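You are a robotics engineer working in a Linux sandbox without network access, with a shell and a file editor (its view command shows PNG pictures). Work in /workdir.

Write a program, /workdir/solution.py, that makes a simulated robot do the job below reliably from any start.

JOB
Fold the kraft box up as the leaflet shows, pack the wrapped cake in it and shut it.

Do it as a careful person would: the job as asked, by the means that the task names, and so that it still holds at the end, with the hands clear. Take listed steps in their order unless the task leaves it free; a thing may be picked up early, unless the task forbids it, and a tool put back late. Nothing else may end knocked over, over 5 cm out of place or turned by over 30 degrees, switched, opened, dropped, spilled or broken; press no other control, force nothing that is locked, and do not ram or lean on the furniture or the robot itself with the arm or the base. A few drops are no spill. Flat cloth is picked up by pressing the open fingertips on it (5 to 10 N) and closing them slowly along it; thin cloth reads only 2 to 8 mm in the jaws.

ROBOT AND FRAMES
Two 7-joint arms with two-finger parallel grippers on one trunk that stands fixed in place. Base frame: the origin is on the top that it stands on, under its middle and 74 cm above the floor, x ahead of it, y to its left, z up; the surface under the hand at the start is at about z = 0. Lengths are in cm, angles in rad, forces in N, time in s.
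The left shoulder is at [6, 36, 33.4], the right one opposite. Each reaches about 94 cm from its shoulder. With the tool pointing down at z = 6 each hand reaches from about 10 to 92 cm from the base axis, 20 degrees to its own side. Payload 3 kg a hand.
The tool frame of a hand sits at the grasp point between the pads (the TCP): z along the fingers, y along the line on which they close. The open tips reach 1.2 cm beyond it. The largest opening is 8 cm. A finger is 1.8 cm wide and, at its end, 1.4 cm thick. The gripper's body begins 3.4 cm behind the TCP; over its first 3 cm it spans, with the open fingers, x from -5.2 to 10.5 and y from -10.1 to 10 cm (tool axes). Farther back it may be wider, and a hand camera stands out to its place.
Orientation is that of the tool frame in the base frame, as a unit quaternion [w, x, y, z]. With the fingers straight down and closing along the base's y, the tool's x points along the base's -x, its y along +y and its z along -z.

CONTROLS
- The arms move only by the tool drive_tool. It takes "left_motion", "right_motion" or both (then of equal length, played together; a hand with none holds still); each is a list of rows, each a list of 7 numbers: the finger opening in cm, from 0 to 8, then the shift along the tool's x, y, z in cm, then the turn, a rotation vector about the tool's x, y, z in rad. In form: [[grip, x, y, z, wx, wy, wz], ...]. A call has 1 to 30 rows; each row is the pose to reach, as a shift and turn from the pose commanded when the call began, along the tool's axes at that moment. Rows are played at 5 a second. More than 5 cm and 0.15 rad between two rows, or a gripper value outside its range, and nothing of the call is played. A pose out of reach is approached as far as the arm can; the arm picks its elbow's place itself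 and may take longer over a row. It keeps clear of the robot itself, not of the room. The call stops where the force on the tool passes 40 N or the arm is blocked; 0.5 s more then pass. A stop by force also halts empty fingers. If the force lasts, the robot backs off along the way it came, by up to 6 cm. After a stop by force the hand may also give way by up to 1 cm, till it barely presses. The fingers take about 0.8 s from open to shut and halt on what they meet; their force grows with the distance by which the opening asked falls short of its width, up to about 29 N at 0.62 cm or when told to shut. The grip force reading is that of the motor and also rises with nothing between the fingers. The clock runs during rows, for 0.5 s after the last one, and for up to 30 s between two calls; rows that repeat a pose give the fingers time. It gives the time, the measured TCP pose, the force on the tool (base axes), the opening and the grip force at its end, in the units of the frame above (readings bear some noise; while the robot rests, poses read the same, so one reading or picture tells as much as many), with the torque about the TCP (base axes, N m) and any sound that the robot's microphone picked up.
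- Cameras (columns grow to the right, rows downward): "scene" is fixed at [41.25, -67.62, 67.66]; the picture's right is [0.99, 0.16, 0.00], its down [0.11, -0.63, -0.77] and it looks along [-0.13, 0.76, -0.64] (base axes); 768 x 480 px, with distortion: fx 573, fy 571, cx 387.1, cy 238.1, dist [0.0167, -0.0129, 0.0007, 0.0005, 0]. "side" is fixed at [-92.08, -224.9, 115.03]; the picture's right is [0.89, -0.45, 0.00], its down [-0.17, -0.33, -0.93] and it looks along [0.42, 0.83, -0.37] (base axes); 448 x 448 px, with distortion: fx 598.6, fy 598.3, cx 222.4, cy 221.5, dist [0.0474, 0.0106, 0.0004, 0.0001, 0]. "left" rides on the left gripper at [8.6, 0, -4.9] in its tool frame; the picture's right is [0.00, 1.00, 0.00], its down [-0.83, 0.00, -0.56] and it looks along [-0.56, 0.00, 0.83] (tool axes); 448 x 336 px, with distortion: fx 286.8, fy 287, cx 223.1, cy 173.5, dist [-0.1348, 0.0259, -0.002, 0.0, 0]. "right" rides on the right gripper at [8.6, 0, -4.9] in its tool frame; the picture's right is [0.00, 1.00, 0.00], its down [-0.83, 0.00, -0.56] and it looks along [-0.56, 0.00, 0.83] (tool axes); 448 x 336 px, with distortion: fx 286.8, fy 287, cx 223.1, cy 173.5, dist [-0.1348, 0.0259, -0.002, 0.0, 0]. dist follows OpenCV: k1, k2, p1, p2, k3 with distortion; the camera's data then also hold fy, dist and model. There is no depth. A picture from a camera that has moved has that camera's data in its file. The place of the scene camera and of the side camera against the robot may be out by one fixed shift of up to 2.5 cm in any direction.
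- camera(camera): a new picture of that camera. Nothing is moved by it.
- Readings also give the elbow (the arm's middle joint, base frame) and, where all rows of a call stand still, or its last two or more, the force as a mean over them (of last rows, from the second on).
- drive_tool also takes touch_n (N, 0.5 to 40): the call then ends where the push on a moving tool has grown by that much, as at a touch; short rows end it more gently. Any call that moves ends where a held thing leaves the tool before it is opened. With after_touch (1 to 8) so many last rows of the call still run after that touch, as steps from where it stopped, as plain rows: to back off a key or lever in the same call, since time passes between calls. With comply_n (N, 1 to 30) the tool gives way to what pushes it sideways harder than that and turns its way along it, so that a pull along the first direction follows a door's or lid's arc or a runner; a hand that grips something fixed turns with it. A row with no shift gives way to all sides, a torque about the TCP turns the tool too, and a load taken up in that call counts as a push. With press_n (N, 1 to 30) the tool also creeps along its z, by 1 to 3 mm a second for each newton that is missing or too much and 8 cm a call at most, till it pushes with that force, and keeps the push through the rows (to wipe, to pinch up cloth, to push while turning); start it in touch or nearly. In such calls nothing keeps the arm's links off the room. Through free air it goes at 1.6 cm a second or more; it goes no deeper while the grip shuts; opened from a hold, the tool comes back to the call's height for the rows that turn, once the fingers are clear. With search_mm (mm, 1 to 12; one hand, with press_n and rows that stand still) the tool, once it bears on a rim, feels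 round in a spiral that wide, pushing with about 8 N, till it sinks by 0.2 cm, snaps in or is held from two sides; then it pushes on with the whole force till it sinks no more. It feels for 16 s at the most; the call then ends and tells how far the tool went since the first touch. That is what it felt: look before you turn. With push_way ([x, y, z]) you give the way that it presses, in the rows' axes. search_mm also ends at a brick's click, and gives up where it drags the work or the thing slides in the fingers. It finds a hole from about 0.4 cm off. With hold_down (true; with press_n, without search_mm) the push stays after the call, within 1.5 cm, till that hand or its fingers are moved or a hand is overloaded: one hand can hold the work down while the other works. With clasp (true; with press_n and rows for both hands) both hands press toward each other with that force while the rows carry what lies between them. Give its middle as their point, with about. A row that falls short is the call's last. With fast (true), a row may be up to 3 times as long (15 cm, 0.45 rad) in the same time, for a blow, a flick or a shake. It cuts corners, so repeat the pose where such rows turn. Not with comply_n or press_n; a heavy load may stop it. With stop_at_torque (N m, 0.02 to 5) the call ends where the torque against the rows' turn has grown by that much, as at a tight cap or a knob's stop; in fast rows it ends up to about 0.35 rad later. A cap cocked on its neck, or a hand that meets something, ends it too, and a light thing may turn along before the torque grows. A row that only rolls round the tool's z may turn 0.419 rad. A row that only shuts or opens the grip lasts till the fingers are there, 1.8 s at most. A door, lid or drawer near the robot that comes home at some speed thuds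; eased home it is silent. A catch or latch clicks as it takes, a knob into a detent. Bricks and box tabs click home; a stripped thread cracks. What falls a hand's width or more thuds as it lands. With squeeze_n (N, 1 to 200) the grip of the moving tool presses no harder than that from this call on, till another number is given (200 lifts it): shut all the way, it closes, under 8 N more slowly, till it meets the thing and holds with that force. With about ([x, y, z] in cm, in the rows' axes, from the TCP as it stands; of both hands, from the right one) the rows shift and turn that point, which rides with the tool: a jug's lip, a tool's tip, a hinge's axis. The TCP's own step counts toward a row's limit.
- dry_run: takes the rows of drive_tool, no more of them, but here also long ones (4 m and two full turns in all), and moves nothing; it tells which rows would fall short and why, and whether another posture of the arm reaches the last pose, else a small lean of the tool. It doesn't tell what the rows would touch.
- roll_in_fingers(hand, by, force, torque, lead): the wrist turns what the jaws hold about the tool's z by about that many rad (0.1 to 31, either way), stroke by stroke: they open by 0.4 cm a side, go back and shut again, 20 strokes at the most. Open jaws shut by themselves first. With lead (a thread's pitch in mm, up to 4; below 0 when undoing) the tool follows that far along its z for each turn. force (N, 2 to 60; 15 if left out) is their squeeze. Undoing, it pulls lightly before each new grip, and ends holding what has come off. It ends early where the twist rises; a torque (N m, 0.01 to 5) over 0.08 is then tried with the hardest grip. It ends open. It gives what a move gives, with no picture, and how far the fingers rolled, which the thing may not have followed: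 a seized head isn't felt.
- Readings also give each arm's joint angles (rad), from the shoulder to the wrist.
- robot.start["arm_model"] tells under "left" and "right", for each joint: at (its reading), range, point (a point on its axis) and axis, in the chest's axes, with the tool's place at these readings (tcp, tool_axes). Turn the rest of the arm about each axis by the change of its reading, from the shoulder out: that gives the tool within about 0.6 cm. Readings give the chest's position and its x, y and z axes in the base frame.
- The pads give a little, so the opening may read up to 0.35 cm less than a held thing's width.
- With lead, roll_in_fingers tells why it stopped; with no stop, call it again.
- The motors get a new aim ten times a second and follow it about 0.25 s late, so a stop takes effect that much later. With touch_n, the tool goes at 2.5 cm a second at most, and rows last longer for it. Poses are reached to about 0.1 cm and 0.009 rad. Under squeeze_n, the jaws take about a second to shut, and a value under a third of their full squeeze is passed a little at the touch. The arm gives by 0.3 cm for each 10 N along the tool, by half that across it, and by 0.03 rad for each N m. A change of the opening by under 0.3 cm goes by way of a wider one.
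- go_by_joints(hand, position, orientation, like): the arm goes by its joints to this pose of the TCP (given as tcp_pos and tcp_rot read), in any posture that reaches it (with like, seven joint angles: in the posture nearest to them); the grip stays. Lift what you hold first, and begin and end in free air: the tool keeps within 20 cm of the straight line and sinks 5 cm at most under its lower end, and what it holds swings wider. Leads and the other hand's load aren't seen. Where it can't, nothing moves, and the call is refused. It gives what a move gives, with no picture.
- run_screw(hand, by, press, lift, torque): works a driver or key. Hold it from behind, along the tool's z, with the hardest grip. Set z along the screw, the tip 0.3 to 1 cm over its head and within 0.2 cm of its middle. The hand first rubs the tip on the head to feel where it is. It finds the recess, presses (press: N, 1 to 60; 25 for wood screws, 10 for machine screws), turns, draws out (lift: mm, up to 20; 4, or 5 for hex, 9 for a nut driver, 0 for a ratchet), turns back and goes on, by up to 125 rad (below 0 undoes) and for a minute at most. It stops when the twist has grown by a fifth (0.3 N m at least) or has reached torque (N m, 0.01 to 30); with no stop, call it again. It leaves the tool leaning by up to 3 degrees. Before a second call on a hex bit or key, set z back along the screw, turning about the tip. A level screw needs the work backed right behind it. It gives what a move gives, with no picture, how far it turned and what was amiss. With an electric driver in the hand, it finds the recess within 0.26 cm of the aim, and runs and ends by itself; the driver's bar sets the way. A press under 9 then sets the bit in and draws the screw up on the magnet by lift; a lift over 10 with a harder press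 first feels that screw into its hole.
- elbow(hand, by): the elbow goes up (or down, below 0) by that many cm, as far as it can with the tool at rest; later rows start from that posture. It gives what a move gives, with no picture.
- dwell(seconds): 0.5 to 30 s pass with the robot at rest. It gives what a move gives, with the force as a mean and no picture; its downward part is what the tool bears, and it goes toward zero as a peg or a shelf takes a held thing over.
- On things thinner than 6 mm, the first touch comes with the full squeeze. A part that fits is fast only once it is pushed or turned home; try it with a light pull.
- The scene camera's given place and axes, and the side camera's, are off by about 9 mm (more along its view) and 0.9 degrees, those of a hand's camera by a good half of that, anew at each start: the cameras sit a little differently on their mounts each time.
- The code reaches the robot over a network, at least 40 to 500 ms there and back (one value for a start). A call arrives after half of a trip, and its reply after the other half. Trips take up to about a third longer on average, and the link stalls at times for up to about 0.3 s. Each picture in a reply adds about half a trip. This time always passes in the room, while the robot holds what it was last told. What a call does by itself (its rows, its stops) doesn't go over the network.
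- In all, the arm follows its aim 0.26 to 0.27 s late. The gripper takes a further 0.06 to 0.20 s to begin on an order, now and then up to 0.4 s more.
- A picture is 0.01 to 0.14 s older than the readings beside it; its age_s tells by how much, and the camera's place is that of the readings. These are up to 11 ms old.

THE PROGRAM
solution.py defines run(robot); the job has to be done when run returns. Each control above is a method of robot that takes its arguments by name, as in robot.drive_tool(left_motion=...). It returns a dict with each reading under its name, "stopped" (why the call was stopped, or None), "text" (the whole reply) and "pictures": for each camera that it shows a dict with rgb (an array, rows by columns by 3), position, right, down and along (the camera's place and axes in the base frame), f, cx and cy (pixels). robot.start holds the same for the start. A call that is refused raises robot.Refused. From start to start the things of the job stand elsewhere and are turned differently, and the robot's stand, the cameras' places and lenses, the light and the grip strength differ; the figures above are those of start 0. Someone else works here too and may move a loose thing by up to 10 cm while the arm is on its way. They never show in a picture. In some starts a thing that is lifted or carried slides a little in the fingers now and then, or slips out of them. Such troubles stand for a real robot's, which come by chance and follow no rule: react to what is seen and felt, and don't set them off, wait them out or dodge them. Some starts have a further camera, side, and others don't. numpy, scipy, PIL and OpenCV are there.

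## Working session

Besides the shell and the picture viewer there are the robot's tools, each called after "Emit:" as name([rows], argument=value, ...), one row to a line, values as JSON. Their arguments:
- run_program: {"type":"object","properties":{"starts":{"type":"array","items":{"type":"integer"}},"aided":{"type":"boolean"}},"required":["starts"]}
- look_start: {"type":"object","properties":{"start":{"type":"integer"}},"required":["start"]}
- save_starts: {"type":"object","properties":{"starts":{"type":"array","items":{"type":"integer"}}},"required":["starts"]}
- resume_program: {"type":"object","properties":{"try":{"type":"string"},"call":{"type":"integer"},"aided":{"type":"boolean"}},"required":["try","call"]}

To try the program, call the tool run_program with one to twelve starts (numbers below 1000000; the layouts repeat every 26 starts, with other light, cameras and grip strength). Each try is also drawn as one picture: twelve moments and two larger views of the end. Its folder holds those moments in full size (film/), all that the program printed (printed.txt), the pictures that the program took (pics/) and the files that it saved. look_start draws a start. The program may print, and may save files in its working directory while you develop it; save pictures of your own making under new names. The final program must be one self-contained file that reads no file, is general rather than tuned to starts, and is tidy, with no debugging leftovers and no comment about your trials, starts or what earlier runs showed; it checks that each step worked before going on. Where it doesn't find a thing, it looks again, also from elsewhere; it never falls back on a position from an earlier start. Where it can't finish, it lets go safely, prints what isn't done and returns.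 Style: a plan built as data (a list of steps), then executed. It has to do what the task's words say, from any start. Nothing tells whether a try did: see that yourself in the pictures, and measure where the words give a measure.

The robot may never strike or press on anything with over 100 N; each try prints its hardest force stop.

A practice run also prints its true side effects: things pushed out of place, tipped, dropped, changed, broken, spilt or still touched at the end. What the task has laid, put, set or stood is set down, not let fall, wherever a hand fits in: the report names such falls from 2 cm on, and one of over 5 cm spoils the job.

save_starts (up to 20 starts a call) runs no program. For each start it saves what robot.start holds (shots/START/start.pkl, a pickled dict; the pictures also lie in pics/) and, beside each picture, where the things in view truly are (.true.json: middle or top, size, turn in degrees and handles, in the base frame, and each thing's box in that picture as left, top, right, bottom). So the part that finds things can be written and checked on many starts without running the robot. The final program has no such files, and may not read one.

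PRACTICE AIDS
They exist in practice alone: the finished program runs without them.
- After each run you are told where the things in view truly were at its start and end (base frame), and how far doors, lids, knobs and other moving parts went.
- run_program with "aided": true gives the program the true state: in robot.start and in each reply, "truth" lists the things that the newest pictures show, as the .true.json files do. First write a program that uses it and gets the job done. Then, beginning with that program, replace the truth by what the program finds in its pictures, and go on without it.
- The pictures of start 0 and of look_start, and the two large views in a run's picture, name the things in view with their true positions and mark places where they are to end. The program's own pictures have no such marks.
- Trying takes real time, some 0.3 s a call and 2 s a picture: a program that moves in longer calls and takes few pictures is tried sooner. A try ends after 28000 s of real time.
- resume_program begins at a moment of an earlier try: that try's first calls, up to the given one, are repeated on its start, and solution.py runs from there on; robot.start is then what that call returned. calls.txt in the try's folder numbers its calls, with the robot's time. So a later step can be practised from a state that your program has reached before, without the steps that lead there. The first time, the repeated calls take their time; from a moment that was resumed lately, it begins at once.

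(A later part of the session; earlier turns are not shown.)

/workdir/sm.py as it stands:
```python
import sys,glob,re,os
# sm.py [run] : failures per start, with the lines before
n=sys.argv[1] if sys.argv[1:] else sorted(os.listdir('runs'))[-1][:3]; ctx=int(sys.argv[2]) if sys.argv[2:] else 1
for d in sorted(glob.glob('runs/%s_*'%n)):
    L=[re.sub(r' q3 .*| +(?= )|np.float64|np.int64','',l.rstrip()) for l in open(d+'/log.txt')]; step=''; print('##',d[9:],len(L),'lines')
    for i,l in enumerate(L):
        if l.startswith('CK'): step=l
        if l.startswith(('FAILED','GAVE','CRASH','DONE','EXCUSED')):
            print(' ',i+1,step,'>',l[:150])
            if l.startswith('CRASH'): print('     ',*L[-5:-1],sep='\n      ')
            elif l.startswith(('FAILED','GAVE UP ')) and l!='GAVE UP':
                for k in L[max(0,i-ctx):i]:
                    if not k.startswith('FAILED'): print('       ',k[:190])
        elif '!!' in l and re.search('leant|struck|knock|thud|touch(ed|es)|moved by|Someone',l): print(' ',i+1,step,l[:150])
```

```bash
cd /workdir && python3 sm.py 069 2 | cut -c1-260; cat cs.txt | cut -c1-220
```

```text
## start52 394 lines
  357 CK 386 lower_cake {'tuck': 55, 'front': 85, ('front ear', 1): 90, ('front ear', -1): 90, 'back': 85, 'lid': -85, ('back ear', -1): 90, ('back ear', 1): 90, ('outer', 1): 90, ('top', 1): 90, ('inner', 1): 90, ('outer', -1): 90, ('top', -1): 90, ('inner', 
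         !! left hand out of reach, approached as far as the arm can: row 1 (row 1: the arm would meet the robot's body; short by 1.0 cm and 0.0 rad)
         ?? arms 16.9 19/30 | l body 1.5 #10 at [ 14. -25. 10.] q [ 1.25 0.65 0.05 2.1 -0.11 0.09 -3.1 ] | r body 16.8 #28 at [-12. -28. 60.] q [-0.43 -0.89 0. 2.75 -0. 1.28 -0.43]
  364 CK 386 lower_cake {'tuck': 55, 'front': 85, ('front ear', 1): 90, ('front ear', -1): 90, 'back': 85, 'lid': -85, ('back ear', -1): 90, ('back ear', 1): 90, ('outer', 1): 90, ('top', 1): 90, ('inner', 1): 90, ('outer', -1): 90, ('top', -1): 90, ('inner', 
         travel left 1 [[5.4, -0.9, 4.4, 0.3, 17.5, 10.6], [1.3, 0.7, 7.7, 1.9, 14.2, 10.5]]
         refused go_by_joints it found no way there; nothing moved
  371 CK 386 lower_cake {'tuck': 55, 'front': 85, ('front ear', 1): 90, ('front ear', -1): 90, 'back': 85, 'lid': -85, ('back ear', -1): 90, ('back ear', 1): 90, ('outer', 1): 90, ('top', 1): 90, ('inner', 1): 90, ('outer', -1): 90, ('top', -1): 90, ('inner', 
         travel left 1 [[5.2, 5.2, 4.4, 6.4, 15.4, 10.5], [1.3, 0.7, 7.7, 1.9, 14.2, 10.5]]
         refused go_by_joints it found no way there; nothing moved
  378 CK 386 lower_cake {'tuck': 55, 'front': 85, ('front ear', 1): 90, ('front ear', -1): 90, 'back': 85, 'lid': -85, ('back ear', -1): 90, ('back ear', 1): 90, ('outer', 1): 90, ('top', 1): 90, ('inner', 1): 90, ('outer', -1): 90, ('top', -1): 90, ('inner', 
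         travel left 1 [[3.7, 3.4, 7.3, 4.6, 15.5, 10.5], [1.3, 0.7, 7.7, 1.9, 14.2, 10.5]]
         refused go_by_joints it found no way there; nothing moved
  385 CK 386 lower_cake {'tuck': 55, 'front': 85, ('front ear', 1): 90, ('front ear', -1): 90, 'back': 85, 'lid': -85, ('back ear', -1): 90, ('back ear', 1): 90, ('outer', 1): 90, ('top', 1): 90, ('inner', 1): 90, ('outer', -1): 90, ('top', -1): 90, ('inner', 
         travel left 1 [[4.7, 8.3, 7.0, 9.5, 16.1, 10.6], [1.3, 0.7, 7.7, 1.9, 14.2, 10.5]]
         refused go_by_joints it found no way there; nothing moved
  392 CK 386 lower_cake {'tuck': 55, 'front': 85, ('front ear', 1): 90, ('front ear', -1): 90, 'back': 85, 'lid': -85, ('back ear', -1): 90, ('back ear', 1): 90, ('outer', 1): 90, ('top', 1): 90, ('inner', 1): 90, ('outer', -1): 90, ('top', -1): 90, ('inner', 
         travel left 1 [[16.5, 13.2, 7.4, 19.4, 17.3, 7.4], [1.3, 0.7, 7.7, 1.9, 14.2, 10.5]]
         refused go_by_joints it found no way there; nothing moved
  393 CK 386 lower_cake {'tuck': 55, 'front': 85, ('front ear', 1): 90, ('front ear', -1): 90, 'back': 85, 'lid': -85, ('back ear', -1): 90, ('back ear', 1): 90, ('outer', 1): 90, ('top', 1): 90, ('inner', 1): 90, ('outer', -1): 90, ('top', -1): 90, ('inner', 
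## start55 511 lines
  358 CK 390 lower_cake {'tuck': 54, 'front': 85, ('front ear', 1): 90, ('front ear', -1): 90, 'back': 85, 'lid': -85, ('back ear', -1): 90, ('back ear', 1): 90, ('outer', 1): 90, ('top', 1): 90, ('inner', 1): 90, ('outer', -1): 90, ('top', -1): 90, ('inner', 
         !! stopped in row 3 (left hand): the held thing left the tool; the commanded pose is now the measured one
         ?? arms 13.2 19/10 | l body 1.5 #22 at [ 23. -22. 31.] q [1.03 0.7 0.16 1.75 0.44 0.9 0.92] | r body 16.8 #28 at [-12. -28. 60.] q [-0.43 -0.89 -0. 2.75 -0. 1.28 -0.43]
  474 CK 561 shut_lid {'tuck': 57, 'front': 88, ('front ear', 1): 90, ('front ear', -1): 90, 'back': 85, 'lid': -86, ('back ear', -1): 90, ('back ear', 1): 90, ('outer', 1): 90, ('top', 1): 90, ('inner', 1): 90, ('outer', -1): 90, ('top', -1): 90, ('inner', -1
         travel right 0 [[15.7, 14.4, 15.3, 26.0, 16.6, 12.0], [18.5, 18.2, 12.4, 25.1, 8.1, 12.0]]
         fits find *7.43/0.95 sd 0.25 err [-0.02 -0.13 0.42]
  509 CK 569 shut_lid {'tuck': 55, 'front': 87, ('front ear', 1): 90, ('front ear', -1): 90, 'back': 84, 'lid': -86, ('back ear', -1): 90, ('back ear', 1): 90, ('outer', 1): 90, ('top', 1): 90, ('inner', 1): 90, ('outer', -1): 90, ('top', -1): 90, ('inner', -1
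## start56 498 lines
  236 CK 306 turn_ear {'front': 88, 'tuck': 54, ('front ear', 1): -9, ('front ear', -1): 81, 'back': 68, 'lid': -79, ('back ear', 1): 81, ('back ear', -1): 81} > FAILED a hand was stopped on its way
         !! left hand out of reach, approached as far as the arm can: row 2 (row 2: the arm would meet the robot's body; short by 0.6 cm and 0.0 rad)
         ?? arms 8.0 19/30 | l body 0.4 #15 at [ 13. -27. 15.] q [ 1.36 0.39 0.04 2.26 -0.1 0.48 -3.4 ] | r body 26.1 #21 at [ 42. -17. 33.] q [ 0.3 0.21 0.19 2.42 0.77 0.8 -1.62]
  496 CK 606 shut_lid {'front': 89, 'tuck': 55, ('front ear', 1): 90, ('front ear', -1): 90, 'back': 88, 'lid': -88, ('back ear', 1): 90, ('back ear', -1): 90, ('outer', 1): 90, ('top', 1): 90, ('inner', 1): 90, ('outer', -1): 90, ('top', -1): 90, ('inner', -1
## start58 470 lines
  468 CK 574 shut_lid {'front': 90, 'tuck': 54, ('front ear', 1): 90, ('front ear', -1): 90, 'back': 86, 'lid': -86, ('back ear', -1): 90, ('back ear', 1): 90, ('outer', -1): 90, ('top', -1): 90, ('inner', -1): 90, ('outer', 1): 90, ('top', 1): 90, ('inner', 1
## start63 587 lines
  368 CK 440 lower_cake {'front': 87, 'tuck': 55, ('front ear', 1): 90, ('front ear', -1): 90, 'back': 85, 'lid': -85, ('back ear', 1): 90, ('back ear', -1): 90, ('outer', 1): 90, ('top', 1): 90, ('inner', 1): 90, ('outer', -1): 90, ('top', -1): 90, ('inner', 
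         cake 0.70 [ 0.1 -0.06 -0.29]
        458 cake r [ -5.7 -24.6 4.5] F [-0. -0. 1.] g=5.59 | B=86 F=84 lfe=90 li=92 lo=90 lt=88 rbe=90 rfe=90 ri=92 ro=90 rt=87 box [0.1 0.1 0.1] t0 t=1033
  392 CK 468 lower_cake {'front': 84, 'tuck': 57, ('front ear', 1): 90, ('front ear', -1): 90, 'back': 86, 'lid': -85, ('back ear', 1): 90, ('back ear', -1): 90, ('outer', 1): 90, ('top', 1): 90, ('inner', 1): 90, ('outer', -1): 90, ('top', -1): 90, ('inner', 
         cake 0.70 [ 0.12 -0.06 -0.69]
        483 cake r [ -5.6 -24.9 4.6] F [ 1. -1. -0.] g=5.62 | B=86 F=84 lfe=90 li=92 lo=90 lt=88 rbe=90 rfe=90 ri=92 ro=90 rt=87 box [0. 0.2 0.3] t0 t=1092
  416 CK 493 lower_cake {'front': 84, 'tuck': 57, ('front ear', 1): 90, ('front ear', -1): 90, 'back': 86, 'lid': -85, ('back ear', 1): 90, ('back ear', -1): 90, ('outer', 1): 90, ('top', 1): 90, ('inner', 1): 90, ('outer', -1): 90, ('top', -1): 90, ('inner', 
         cake 0.69 [ 0.18 -0.07 -0.37]
        508 cake r [ -5.5 -24.6 4.5] F [-0. -1. -1.] g=5.62 | B=86 F=84 lfe=90 li=92 lo=90 lt=88 rbe=90 rfe=90 ri=92 ro=90 rt=87 box [0. 0.2 0.3] t0 t=1150
  450 CK 518 lower_cake {'front': 83, 'tuck': 57, ('front ear', 1): 90, ('front ear', -1): 90, 'back': 87, 'lid': -85, ('back ear', 1): 90, ('back ear', -1): 90, ('outer', 1): 90, ('top', 1): 90, ('inner', 1): 90, ('outer', -1): 90, ('top', -1): 90, ('inner', 
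         !! stopped in row 4 (right hand): the force on the tool passed its limit at 40 N (the readings are from after the stop); the commanded pose is now the measured one
         ?? arms 58.5 28/30 | l body 16.8 #28 at [-11. 28. 60.] q [-0.43 -0.89 0. 2.75 -0. 1.28 -0.43] | r body 9.9 #21 at [ 18. -57. 27.] q [-1. 0.12 -0.04 2.91 0.04 0.12 -2.88]
  585 CK 677 shut_lid {'front': 89, 'tuck': 56, ('front ear', 1): 90, ('front ear', -1): 90, 'back': 85, 'lid': -84, ('back ear', 1): 90, ('back ear', -1): 90, ('outer', 1): 90, ('top', 1): 90, ('inner', 1): 90, ('outer', -1): 90, ('top', -1): 90, ('inner', -1
## start66 38 lines
  37  > GAVE UP the blank, the tray and the leaflet were not all found
         travel right 1 [[25.8, 2.4, 142.7, 39.8, 34.4, 12.0], [18.5, 5.8, 145.6, 46.5, 17.1, 12.0]]
         travel right 1 [[18.5, 5.8, 145.6, 46.4, 17.1, 12.0], [16.8, 7.3, 143.5, 34.7, 41.1, 12.0]]
## start67 438 lines
  436 CK 520 shut_lid {'front': 90, 'tuck': 56, ('front ear', 1): 90, ('front ear', -1): 90, 'back': 88, 'lid': -89, ('back ear', -1): 90, ('back ear', 1): 90, ('outer', 1): 90, ('top', 1): 90, ('inner', 1): 90, ('outer', -1): 90, ('top', -1): 90, ('inner', -1
## start68 468 lines
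  45 CK 52 lift_flap {} > FAILED the robot refuses the way for an arm
         travel right 1 [[28.1, 9.1, 41.9, 32.8, 36.4, 12.0], [0.6, 22.5, 7.2, 7.3, 13.8, 12.0]]
         refused go_by_joints it found no way there; nothing moved
  63 CK 71 lift_flap {} > FAILED the robot refuses the way for an arm
         travel right 1 [[1.6, 21.1, 7.5, 8.0, 14.8, 12.0], [1.0, 22.0, 7.2, 7.3, 14.3, 12.0]]
         refused go_by_joints it found no way there; nothing moved
  85 CK 89 lift_flap {} > FAILED the robot refuses the way for an arm
         travel right 1 [[11.1, 16.8, 13.5, 13.9, 18.1, 12.0], [1.3, 21.6, 6.9, 7.3, 14.6, 12.0]]
         refused go_by_joints it found no way there; nothing moved
  144 CK 148 lift_flap {'tuck': 60} > FAILED a hand was stopped on its way
         !! stopped in row 2 (right hand): the force on the tool passed its limit at 40 N (the readings are from after the stop); the commanded pose is now the measured one
         ?? arms 10.2 15/12 | l body 11.7 #19 at [29. 24. 21.] q [ 0.25 0.4 0.46 2.64 2.31 0.48 -0.03] | r body 10.8 #21 at [ 25. -19. 22.] q [ 0.75 0.33 -0.01 2.83 -0.04 -0.02 -0.85]
  412 CK 451 roll_side {'tuck': 55, 'front': 85, ('front ear', 1): 90, ('front ear', -1): 81, 'back': 85, 'lid': -85, ('back ear', -1): 81, ('back ear', 1): 90, ('outer', 1): 90, ('top', 1): 90, ('inner', 1): 90} > FAILED the side wall is not between the finge
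        486 go r [-7.8 -0. 4.4] F [-0. 0. -0.] g=1.58 | B=84 F=84 lbe=62 lfe=77 li=-1 lw=-4 lo=-1 L=-65 ri=92 rw=-1 ro=90 rt=87 T=56 box [ 0.1 0.1 -0.9] t1 t=919
        487 squeezed r [-8.3 -0. 4.6] F [-1. 0. 0.] g=0.00 | B=84 F=84 lbe=62 lfe=77 li=-1 lw=-4 lo=-1 L=-65 ri=92 rw=-1 ro=90 rt=87 T=56 box [ 0.1 0.1 -0.9] t1 t=921
  466 CK 494 roll_side {'tuck': 55, 'front': 83, ('front ear', 1): 90, ('front ear', -1): 81, 'back': 87, 'lid': -88, ('back ear', -1): 81, ('back ear', 1): 90, ('outer', 1): 90, ('top', 1): 90, ('inner', 1): 90, ('outer', -1): 20, ('top', -1): 8, ('inner', -1
        567 go l [-7.9 0.1 4.2] F [-0. -0. 0.] g=1.52 | B=90 F=90 lbe=62 lfe=75 lw=-4 lo=4 lt=33 L=-76 ri=92 rw=-1 ro=90 T=60 box [-2.7 -0.5 -2. ] t8 t=1057
        568 squeezed l [-8.4 0.1 4.6] F [ 2. 1. -1.] g=0.12 | B=84 F=89 lbe=62 lfe=85 lw=-4 lt=33 L=-67 ri=92 rw=-1 ro=90 T=56 box [-0.6 0. -0. ] t2 t=1059
  467 CK 494 roll_side {'tuck': 55, 'front': 83, ('front ear', 1): 90, ('front ear', -1): 81, 'back': 87, 'lid': -88, ('back ear', -1): 81, ('back ear', 1): 90, ('outer', 1): 90, ('top', 1): 90, ('inner', 1): 90, ('outer', -1): 20, ('top', -1): 8, ('inner', -1
## start69 409 lines
  248 CK 317 turn_ear {'front': 90, 'tuck': 57, ('front ear', 1): -10, ('front ear', -1): 81, 'back': 65, 'lid': -80, ('back ear', 1): 81, ('back ear', -1): 81} > FAILED there is no clear way for an arm
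         room here 1.5
        326 go r [ 4.1 20.4 12.7] F [0. 0. 0.] g=0.14 | B=76 F=90 lbe=79 lfe=81 lw=-12 L=-72 rbe=81 rw=-19 T=64 box [0. 1.2 0.2] t0 t=697
  281 CK 330 turn_ear {'front': 91, 'tuck': 59, ('front ear', 1): -11, ('front ear', -1): 81, 'back': 62, 'lid': -77, ('back ear', 1): 81, ('back ear', -1): 81} > FAILED the fold has not taken
         travel right 0 [[12.7, 23.1, 4.1, 10.3, 9.5, 12.0], [16.0, 10.1, 22.1, 29.8, 13.3, 12.0]]
         fits find 6.27/0.81 *6.27/0.85 6.23/0.81 sd 0.19 err [ 0.02 -0.15 0.43] rw+19 lw+12 rfe-83 F-8
  309 CK 370 turn_ear {'front': 80, 'tuck': 56, ('front ear', 1): -1, ('front ear', -1): 81, 'back': 63, 'lid': -77, ('back ear', 1): 81, ('back ear', -1): 81} > FAILED the ear is not between the fingers
        401 enter l [12.9 -4.9 13.5] F [ 0. -0. -0.] g=4.97 | B=72 F=88 lbe=78 lfe=80 lw=-12 L=-66 rbe=81 rfe=81 rw=-19 T=62 box [-0.2 0.2 -0.5] t0 t=864
        402 go l [12.5 -6.4 5.4] F [-0. 1. 1.] g=4.97 | B=72 F=88 lbe=78 lfe=80 lw=-12 L=-66 rbe=81 rfe=81 rw=-19 T=62 box [-0.1 0.2 -0.5] t0 t=866
  337 CK 412 turn_ear {'front': 88, 'tuck': 50, ('front ear', 1): 35, ('front ear', -1): 81, 'back': 63, 'lid': -78, ('back ear', 1): 81, ('back ear', -1): 81} > FAILED the ear is not between the fingers
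        442 enter r [11.8 -4.2 13.5] F [ 0. 1. -0.] g=4.97 | B=75 F=88 lbe=78 lw=-12 L=-72 rbe=81 rfe=81 rw=-19 T=65 box [-0. -0.1 0.1] t0 t=947
        443 go r [12. -3.7 6.4] F [ 3. -1. 18.] g=4.91 | B=71 F=92 lfe=80 lw=-12 L=-69 rbe=81 rfe=81 rw=-19 ro=-8 T=66 box [0.1 0.3 0.1] t2 t=948
  375 CK 451 turn_ear {'front': 80, 'tuck': 54, ('front ear', 1): 35, ('front ear', -1): 81, 'back': 68, 'lid': -77, ('back ear', 1): 81, ('back ear', -1): 81} > FAILED the ear is not between the fingers
        499 enter r [11.7 -4.1 13.6] F [ 0. 0. -1.] g=4.96 | B=76 F=90 lfe=80 lw=-12 L=-72 rbe=81 rfe=82 rw=-19 ro=-1 T=64 box [-0.1 -0. -0.1] t0 t=1062
        500 go r [11.9 -3.7 6.5] F [ 2. -2. 22.] g=4.95 | B=75 F=93 lfe=80 lw=-12 L=-71 rbe=81 rfe=81 rw=-19 ro=-10 T=64 box [ 0.1 0.2 -0.1] t2 t=1064
  407 CK 508 turn_ear {'front': 93, 'tuck': 56, ('front ear', 1): 36, ('front ear', -1): 81, 'back': 63, 'lid': -76, ('back ear', 1): 81, ('back ear', -1): 81} > FAILED the ear is not between the fingers
        539 enter l [11.5 -3.9 13.6] F [ 1. -0. 0.] g=4.98 | B=85 F=91 lbe=78 lfe=80 lw=-12 L=-80 rbe=80 rfe=82 rw=-19 T=63 box [ 0.1 -0.2 0.7] t0 t=1145
        540 go l [11.6 -3.9 5.6] F [-0. 0. -0.] g=4.98 | B=85 F=92 lbe=78 lfe=80 lw=-12 L=-79 rbe=80 rfe=87 rw=-19 T=63 box [ 0.2 -0.2 0.7] t0 t=1147
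  408 CK 508 turn_ear {'front': 93, 'tuck': 56, ('front ear', 1): 36, ('front ear', -1): 81, 'back': 63, 'lid': -76, ('back ear', 1): 81, ('back ear', -1): 81} > GAVE UP
## start71 469 lines
  467 CK 551 shut_lid {'front': 89, 'tuck': 56, ('front ear', 1): 90, ('front ear', -1): 90, 'back': 88, 'lid': -89, ('back ear', 1): 90, ('back ear', -1): 90, ('outer', -1): 90, ('top', -1): 90, ('inner', -1): 90, ('outer', 1): 90, ('top', 1): 90, ('inner', 1
## start73 489 lines
  487 CK 563 shut_lid {'tuck': 69, 'front': 89, ('front ear', 1): 90, ('front ear', -1): 90, 'back': 79, 'lid': -83, ('back ear', -1): 90, ('back ear', 1): 90, ('outer', 1): 90, ('top', 1): 90, ('inner', 1): 90, ('outer', -1): 90, ('top', -1): 90, ('inner', -1
## start79 455 lines
  453 CK 540 shut_lid {'tuck': 57, 'front': 89, ('front ear', 1): 90, ('front ear', -1): 90, 'back': 86, 'lid': -87, ('back ear', 1): 90, ('back ear', -1): 90, ('outer', 1): 90, ('top', 1): 90, ('inner', 1): 90, ('outer', -1): 90, ('top', -1): 90, ('inner', -1
== 7 [ 11. -17. 100.] edges (-42, 31) 84
  0.9 [ 21. -17. 100.] ('front', -1.0, -1, (-60, 30, 1, 5.0), 'right') {'arms': 0.9, 'table': 1.3, 'hold body22': 1.8, 'work q4': 1.8}
  0.9 [ 21. -17. 100.] ('front', -1.0, 1, (-60, 30, 1, 5.0), 'right') {'arms': 0.9, 'table': 1.3, 'hold body22': 1.8, 'work q4': 1.8}
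  0.9 [ 21. -17. 100.] ('front', -1.0, 1, (-60, 30, -1, 5.0), 'right') {'arms': 0.9, 'table': 1.3, 'hold body22': 1.8, 'work q4': 1.8}
  0.8 [ 21. -19. 100.] ('front', -0.5, 1, (-60, 30, 1, 5.0), 'right') {'arms': 0.8, 'table': 1.3, 'hold body27': 1.3, 'work q4': 1.8}
  0.8 [ 21. -19. 100.] ('front', -0.5, -1, (-60, 30, 1, 5.0), 'right') {'arms': 0.8, 'table': 1.3, 'hold body27': 1.3, 'work q4': 1.8}
  0.5 [ 21. -15. 100.] ('front', 0.0, -1, (-60, 25, 1, 3.5), 'right') {'hold body22': 0.5, 'card/things': 0.6, 'table': 1.3, 'arms': 1.3, 'hold body15': 1.3}
  0.5 [ 21. -15. 100.] ('front', 0.0, 1, (-60, 25, 1, 3.5), 'right') {'hold body22': 0.5, 'card/things': 0.6, 'table': 1.3, 'arms': 1.3, 'hold body15': 1.3}
  0.5 [ 21. -15. 100.] ('front', 0.0, 1, (-60, 25, -1, 3.5), 'right') {'hold body22': 0.5, 'card/things': 0.6, 'table': 1.3, 'arms': 1.3}
  0.2 [  9. -17. 100.] ('front', 0.0, 1, (-30, 45, -1, 0.0), 'left') {'hold body10': 0.2, 'hold q4': 0.6, 'card/things': 0.8}
== 23 [ 13. -19. 109.] edges (-42, 31) 90
  0.3 [ 11. -23. 109.] ('front', 1.0, 1, (-45, 45, -1, 0.0), 'left') {'hold body10': 0.3, 'hold q4': 0.6, 'card/things': 1.0}
  0.2 [ 11. -19. 109.] ('front', -0.5, 1, (-45, 45, -1, 5.0), 'left') {'hold q4': 0.2, 'hold body10': 0.3, 'work body22': 0.5, 'card/things': 1.0}
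  0.1 [ 11. -19. 109.] ('front', -0.5, -1, (-45, 45, -1, 5.0), 'left') {'arms': 0.1, 'hold q4': 0.2, 'hold body10': 0.3, 'work body22': 0.5, 'card/things': 1.0}
  0.0 [ 21. -13. 109.] ('front', 0.5, -1, (-60, 40, -1, -5.0), 'left') {'hold body19': 0.0, 'arms': 0.1, 'hold q4': 0.7}
  0.0 [ 21. -13. 109.] ('front', 0.5, 1, (-60, 40, -1, -5.0), 'left') {'hold body19': 0.0, 'arms': 0.1, 'hold q4': 0.7}
  0.3 [ 11. -23. 109.] ('front', 1.0, 1, (-45, 45, -1, 0.0), 'left') {'hold body10': 0.3, 'hold q4': 0.6, 'card/things': 1.0}
  0.0 [ 11. -17. 109.] ('front', 0.0, 1, (-45, 45, -1, 0.0), 'left') {'hold q4': 0.0, 'hold body19': 0.1, 'hold body10': 0.4, 'card/things': 1.0}
  -0.0 [ 11. -21. 109.] ('front', 1.0, 1, (-30, 45, -1, 0.0), 'left') {'hold body3': -0.0, 'hold q4': 0.2, 'hold body10': 0.4, 'card/things': 1.0}
  -0.0 [ 11. -19. 109.] ('front', 1.0, 1, (-45, 45, -1, -3.5), 'left') {'hold body19': -0.0, 'hold body3': 0.6, 'hold q4': 0.7, 'card/things': 1.0}
== 10 [ 10. -15.  87.] edges (-42, 29) 113
  0.8 [ 18. -11.  87.] ('front', 0.5, 1, (-45, 20, -1, 0.0), 'right') {'hold body16': 0.8, 'arms': 0.9}
  0.8 [ 18. -17.  87.] ('front', 0.0, 1, (-45, 25, -1, 5.0), 'right') {'arms': 0.8, 'hold body22': 1.0, 'work q4': 1.0}
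  0.7 [ 18. -15.  87.] ('front', 1.0, 1, (-45, 20, -1, 0.0), 'right') {'arms': 0.7, 'hold body22': 0.8}
  0.5 [18. -9. 87.] ('front', -0.5, 1, (0, 20, -1, 5.0), 'right') {'hold body16': 0.5, 'arms': 0.5, 'hold body22': 0.8}
  0.4 [ 18. -17.  87.] ('front', 0.0, -1, (-30, 20, 1, 3.5), 'right') {'hold body15': 0.4, 'arms': 0.5, 'work q4': 1.0, 'hold q7': 1.2}
  0.8 [ 18. -11.  87.] ('front', 0.5, 1, (-45, 20, -1, 0.0), 'right') {'hold body16': 0.8, 'arms': 0.9}
  0.7 [ 18. -15.  87.] ('front', 1.0, 1, (-45, 20, -1, 0.0), 'right') {'arms': 0.7, 'hold body22': 0.8}
  0.4 [ 18. -17.  87.] ('front', 0.0, -1, (-30, 20, 1, 3.5), 'right') {'hold body15': 0.4, 'arms': 0.5, 'work q4': 1.0, 'hold q7': 1.2}
  0.4 [ 18. -17.  87.] ('front', 0.0, 1, (-30, 20, 1, 3.5), 'right') {'hold body15': 0.4, 'arms': 0.5, 'work q4': 1.0, 'hold q7': 1.2}
== 2 [ 11. -18. 115.] edges (-42, 31) 87
  0.4 [  9. -22. 115.] ('front', 1.0, 1, (-45, 45, -1, 0.0), 'left') {'hold body10': 0.4, 'hold q4': 1.2, 'card/things': 1.4}
  0.3 [  9. -18. 115.] ('front', -0.5, 1, (-45, 45, -1, 5.0), 'left') {'hold body10': 0.3, 'hold q4': 0.6, 'card/things': 1.4}
  0.3 [  9. -16. 115.] ('front', 0.0, 1, (-45, 45, -1, 0.0), 'left') {'hold body3': 0.3, 'hold q4': 0.4, 'hold body10': 0.4, 'card/things': 1.4}
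  0.3 [  9. -24. 115.] ('front', 1.0, 1, (-60, 45, -1, 0.0), 'left') {'hold body19': 0.3, 'hold body10': 0.7, 'hold q4': 1.3, 'card/things': 1.4}
  0.2 [ 11. -18. 115.] ('front', 1.0, -1, (-45, 45, -1, -3.5), 'left') {'hold q4': 0.2, 'hold body3': 0.2, 'hold body10': 0.6, 'arms': 1.0}
  0.4 [  9. -22. 115.] ('front', 1.0, 1, (-45, 45, -1, 0.0), 'left') {'hold body10': 0.4, 'hold q4': 1.2, 'card/things': 1.4}
  0.3 [  9. -16. 115.] ('front', 0.0, 1, (-45, 45, -1, 0.0), 'left') {'hold body3': 0.3, 'hold q4': 0.4, 'hold body10': 0.4, 'card/things': 1.4}
  0.3 [  9. -24. 115.] ('front', 1.0, 1, (-60, 45, -1, 0.0), 'left') {'hold body19': 0.3, 'hold body10': 0.7, 'hold q4': 1.3, 'card/things': 1.4}
  0.2 [ 11. -18. 115.] ('front', 1.0, -1, (-45, 45, -1, -3.5), 'left') {'hold q4': 0.2, 'hold body3': 0.2, 'hold body10': 0.6, 'arms': 1.0}
== 12 [ 13.  15. 104.] edges (-42, 31) 311
  1.6 [ 21.  17. 104.] ('front', -0.5, 1, (30, 25, 1, 0.0), 'left') {'table': 1.6, 'hold body22': 2.0, 'arms': 2.1, 'hold body15': 2.1}
  1.6 [ 21.   7. 104.] ('front', 0.0, 1, (45, 15, 1, -5.0), 'left') {'table': 1.6, 'hold body11': 1.6, 'arms': 1.9, 'hold q6': 2.2, 'hold body10': 2.2}
  1.6 [ 21.  11. 104.] ('front', -1.0, 1, (30, 20, 1, 0.0), 'left') {'table': 1.6, 'hold q6': 1.6, 'arms': 2.1, 'hold body15': 2.3}
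  1.6 [ 21.   1. 104.] ('front', 0.0, 1, (15, 15, 1, -3.5), 'left') {'table': 1.6, 'hold q6': 1.9, 'hold q1': 2.0, 'arms': 2.1, 'hold q4': 2.4}
  1.6 [ 21.   3. 104.] ('front', 0.0, 1, (30, 15, 1, -3.5), 'left') {'table': 1.6, 'hold q6': 1.8, 'hold body11': 1.9, 'arms': 1.9, 'hold q1': 2.2, 'hold body10': 2.5}
  1.6 [ 21.  17. 104.] ('front', -0.5, 1, (30, 25, 1, 0.0), 'left') {'table': 1.6, 'hold body22': 2.0, 'arms': 2.1, 'hold body15': 2.1}
  1.6 [ 21.  11. 104.] ('front', -1.0, 1, (30, 20, 1, 0.0), 'left') {'table': 1.6, 'hold q6': 1.6, 'arms': 2.1, 'hold body15': 2.3}
  1.6 [ 21.   1. 104.] ('front', 0.0, 1, (15, 15, 1, -3.5), 'left') {'table': 1.6, 'hold q6': 1.9, 'hold q1': 2.0, 'arms': 2.1, 'hold q4': 2.4}
  1.6 [ 21.   3. 104.] ('front', 0.0, 1, (30, 15, 1, -3.5), 'left') {'table': 1.6, 'hold q6': 1.8, 'hold body11': 1.9, 'arms': 1.9, 'hold q1': 2.2, 'hold body10': 2.5}
== 24 [   2.   20. -118.] edges (np.float64(-20.308620966366064), np.float64(57.691379033633936)) 49
  0.0 [   2.   16. -118.] ('tuck', 1.0, -1, (0, 35, -1, 5.0), 'right') {'arms': 0.0, 'hold q4': 0.2, 'hold body11': 0.3, 'hold body10': 1.1}
  0.0 [   4.   16. -118.] ('tuck', 1.0, -1, (0, 40, -1, 5.0), 'right') {'hold q4': 0.0, 'arms': 0.2, 'work things': 0.4}
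  -0.1 [   4.   16. -118.] ('tuck', 1.0, -1, (0, 15, 1, 0.0), 'right') {'arms': -0.1, 'work things': 0.4, 'hold q4': 0.9, 'hold q6': 1.0, 'hold body3': 1.0}
  -0.1 [   4.   16. -118.] ('tuck', 1.0, -1, (0, 30, -1, 5.0), 'right') {'arms': -0.1, 'hold q4': 0.2, 'work things': 0.4}
  -0.2 [   2.   16. -118.] ('tuck', 0.5, -1, (30, 35, -1, 5.0), 'right') {'hold q4': -0.2, 'hold swing': -0.0, 'arms': 0.4}
  -0.1 [   4.   16. -118.] ('tuck', 1.0, -1, (0, 15, 1, 0.0), 'right') {'arms': -0.1, 'work things': 0.4, 'hold q4': 0.9, 'hold q6': 1.0, 'hold body3': 1.0}
  -0.2 [  -4.   24. -118.] ('tuck', 1.0, -1, (45, 45, -1, 3.5), 'right') {'hold body11': -0.2, 'hold q4': -0.1, 'hold body19': 0.2, 'arms': 0.8}
  -0.2 [  -4.   24. -118.] ('tuck', 1.0, 1, (45, 45, -1, 3.5), 'right') {'hold body11': -0.2, 'hold q4': -0.1, 'hold body19': 0.2}
  -0.2 [  -4.   28. -118.] ('tuck', 1.0, 1, (45, 45, -1, 0.0), 'right') {'hold q4': -0.2, 'hold body11': 0.1, 'hold body2': 0.8}
```

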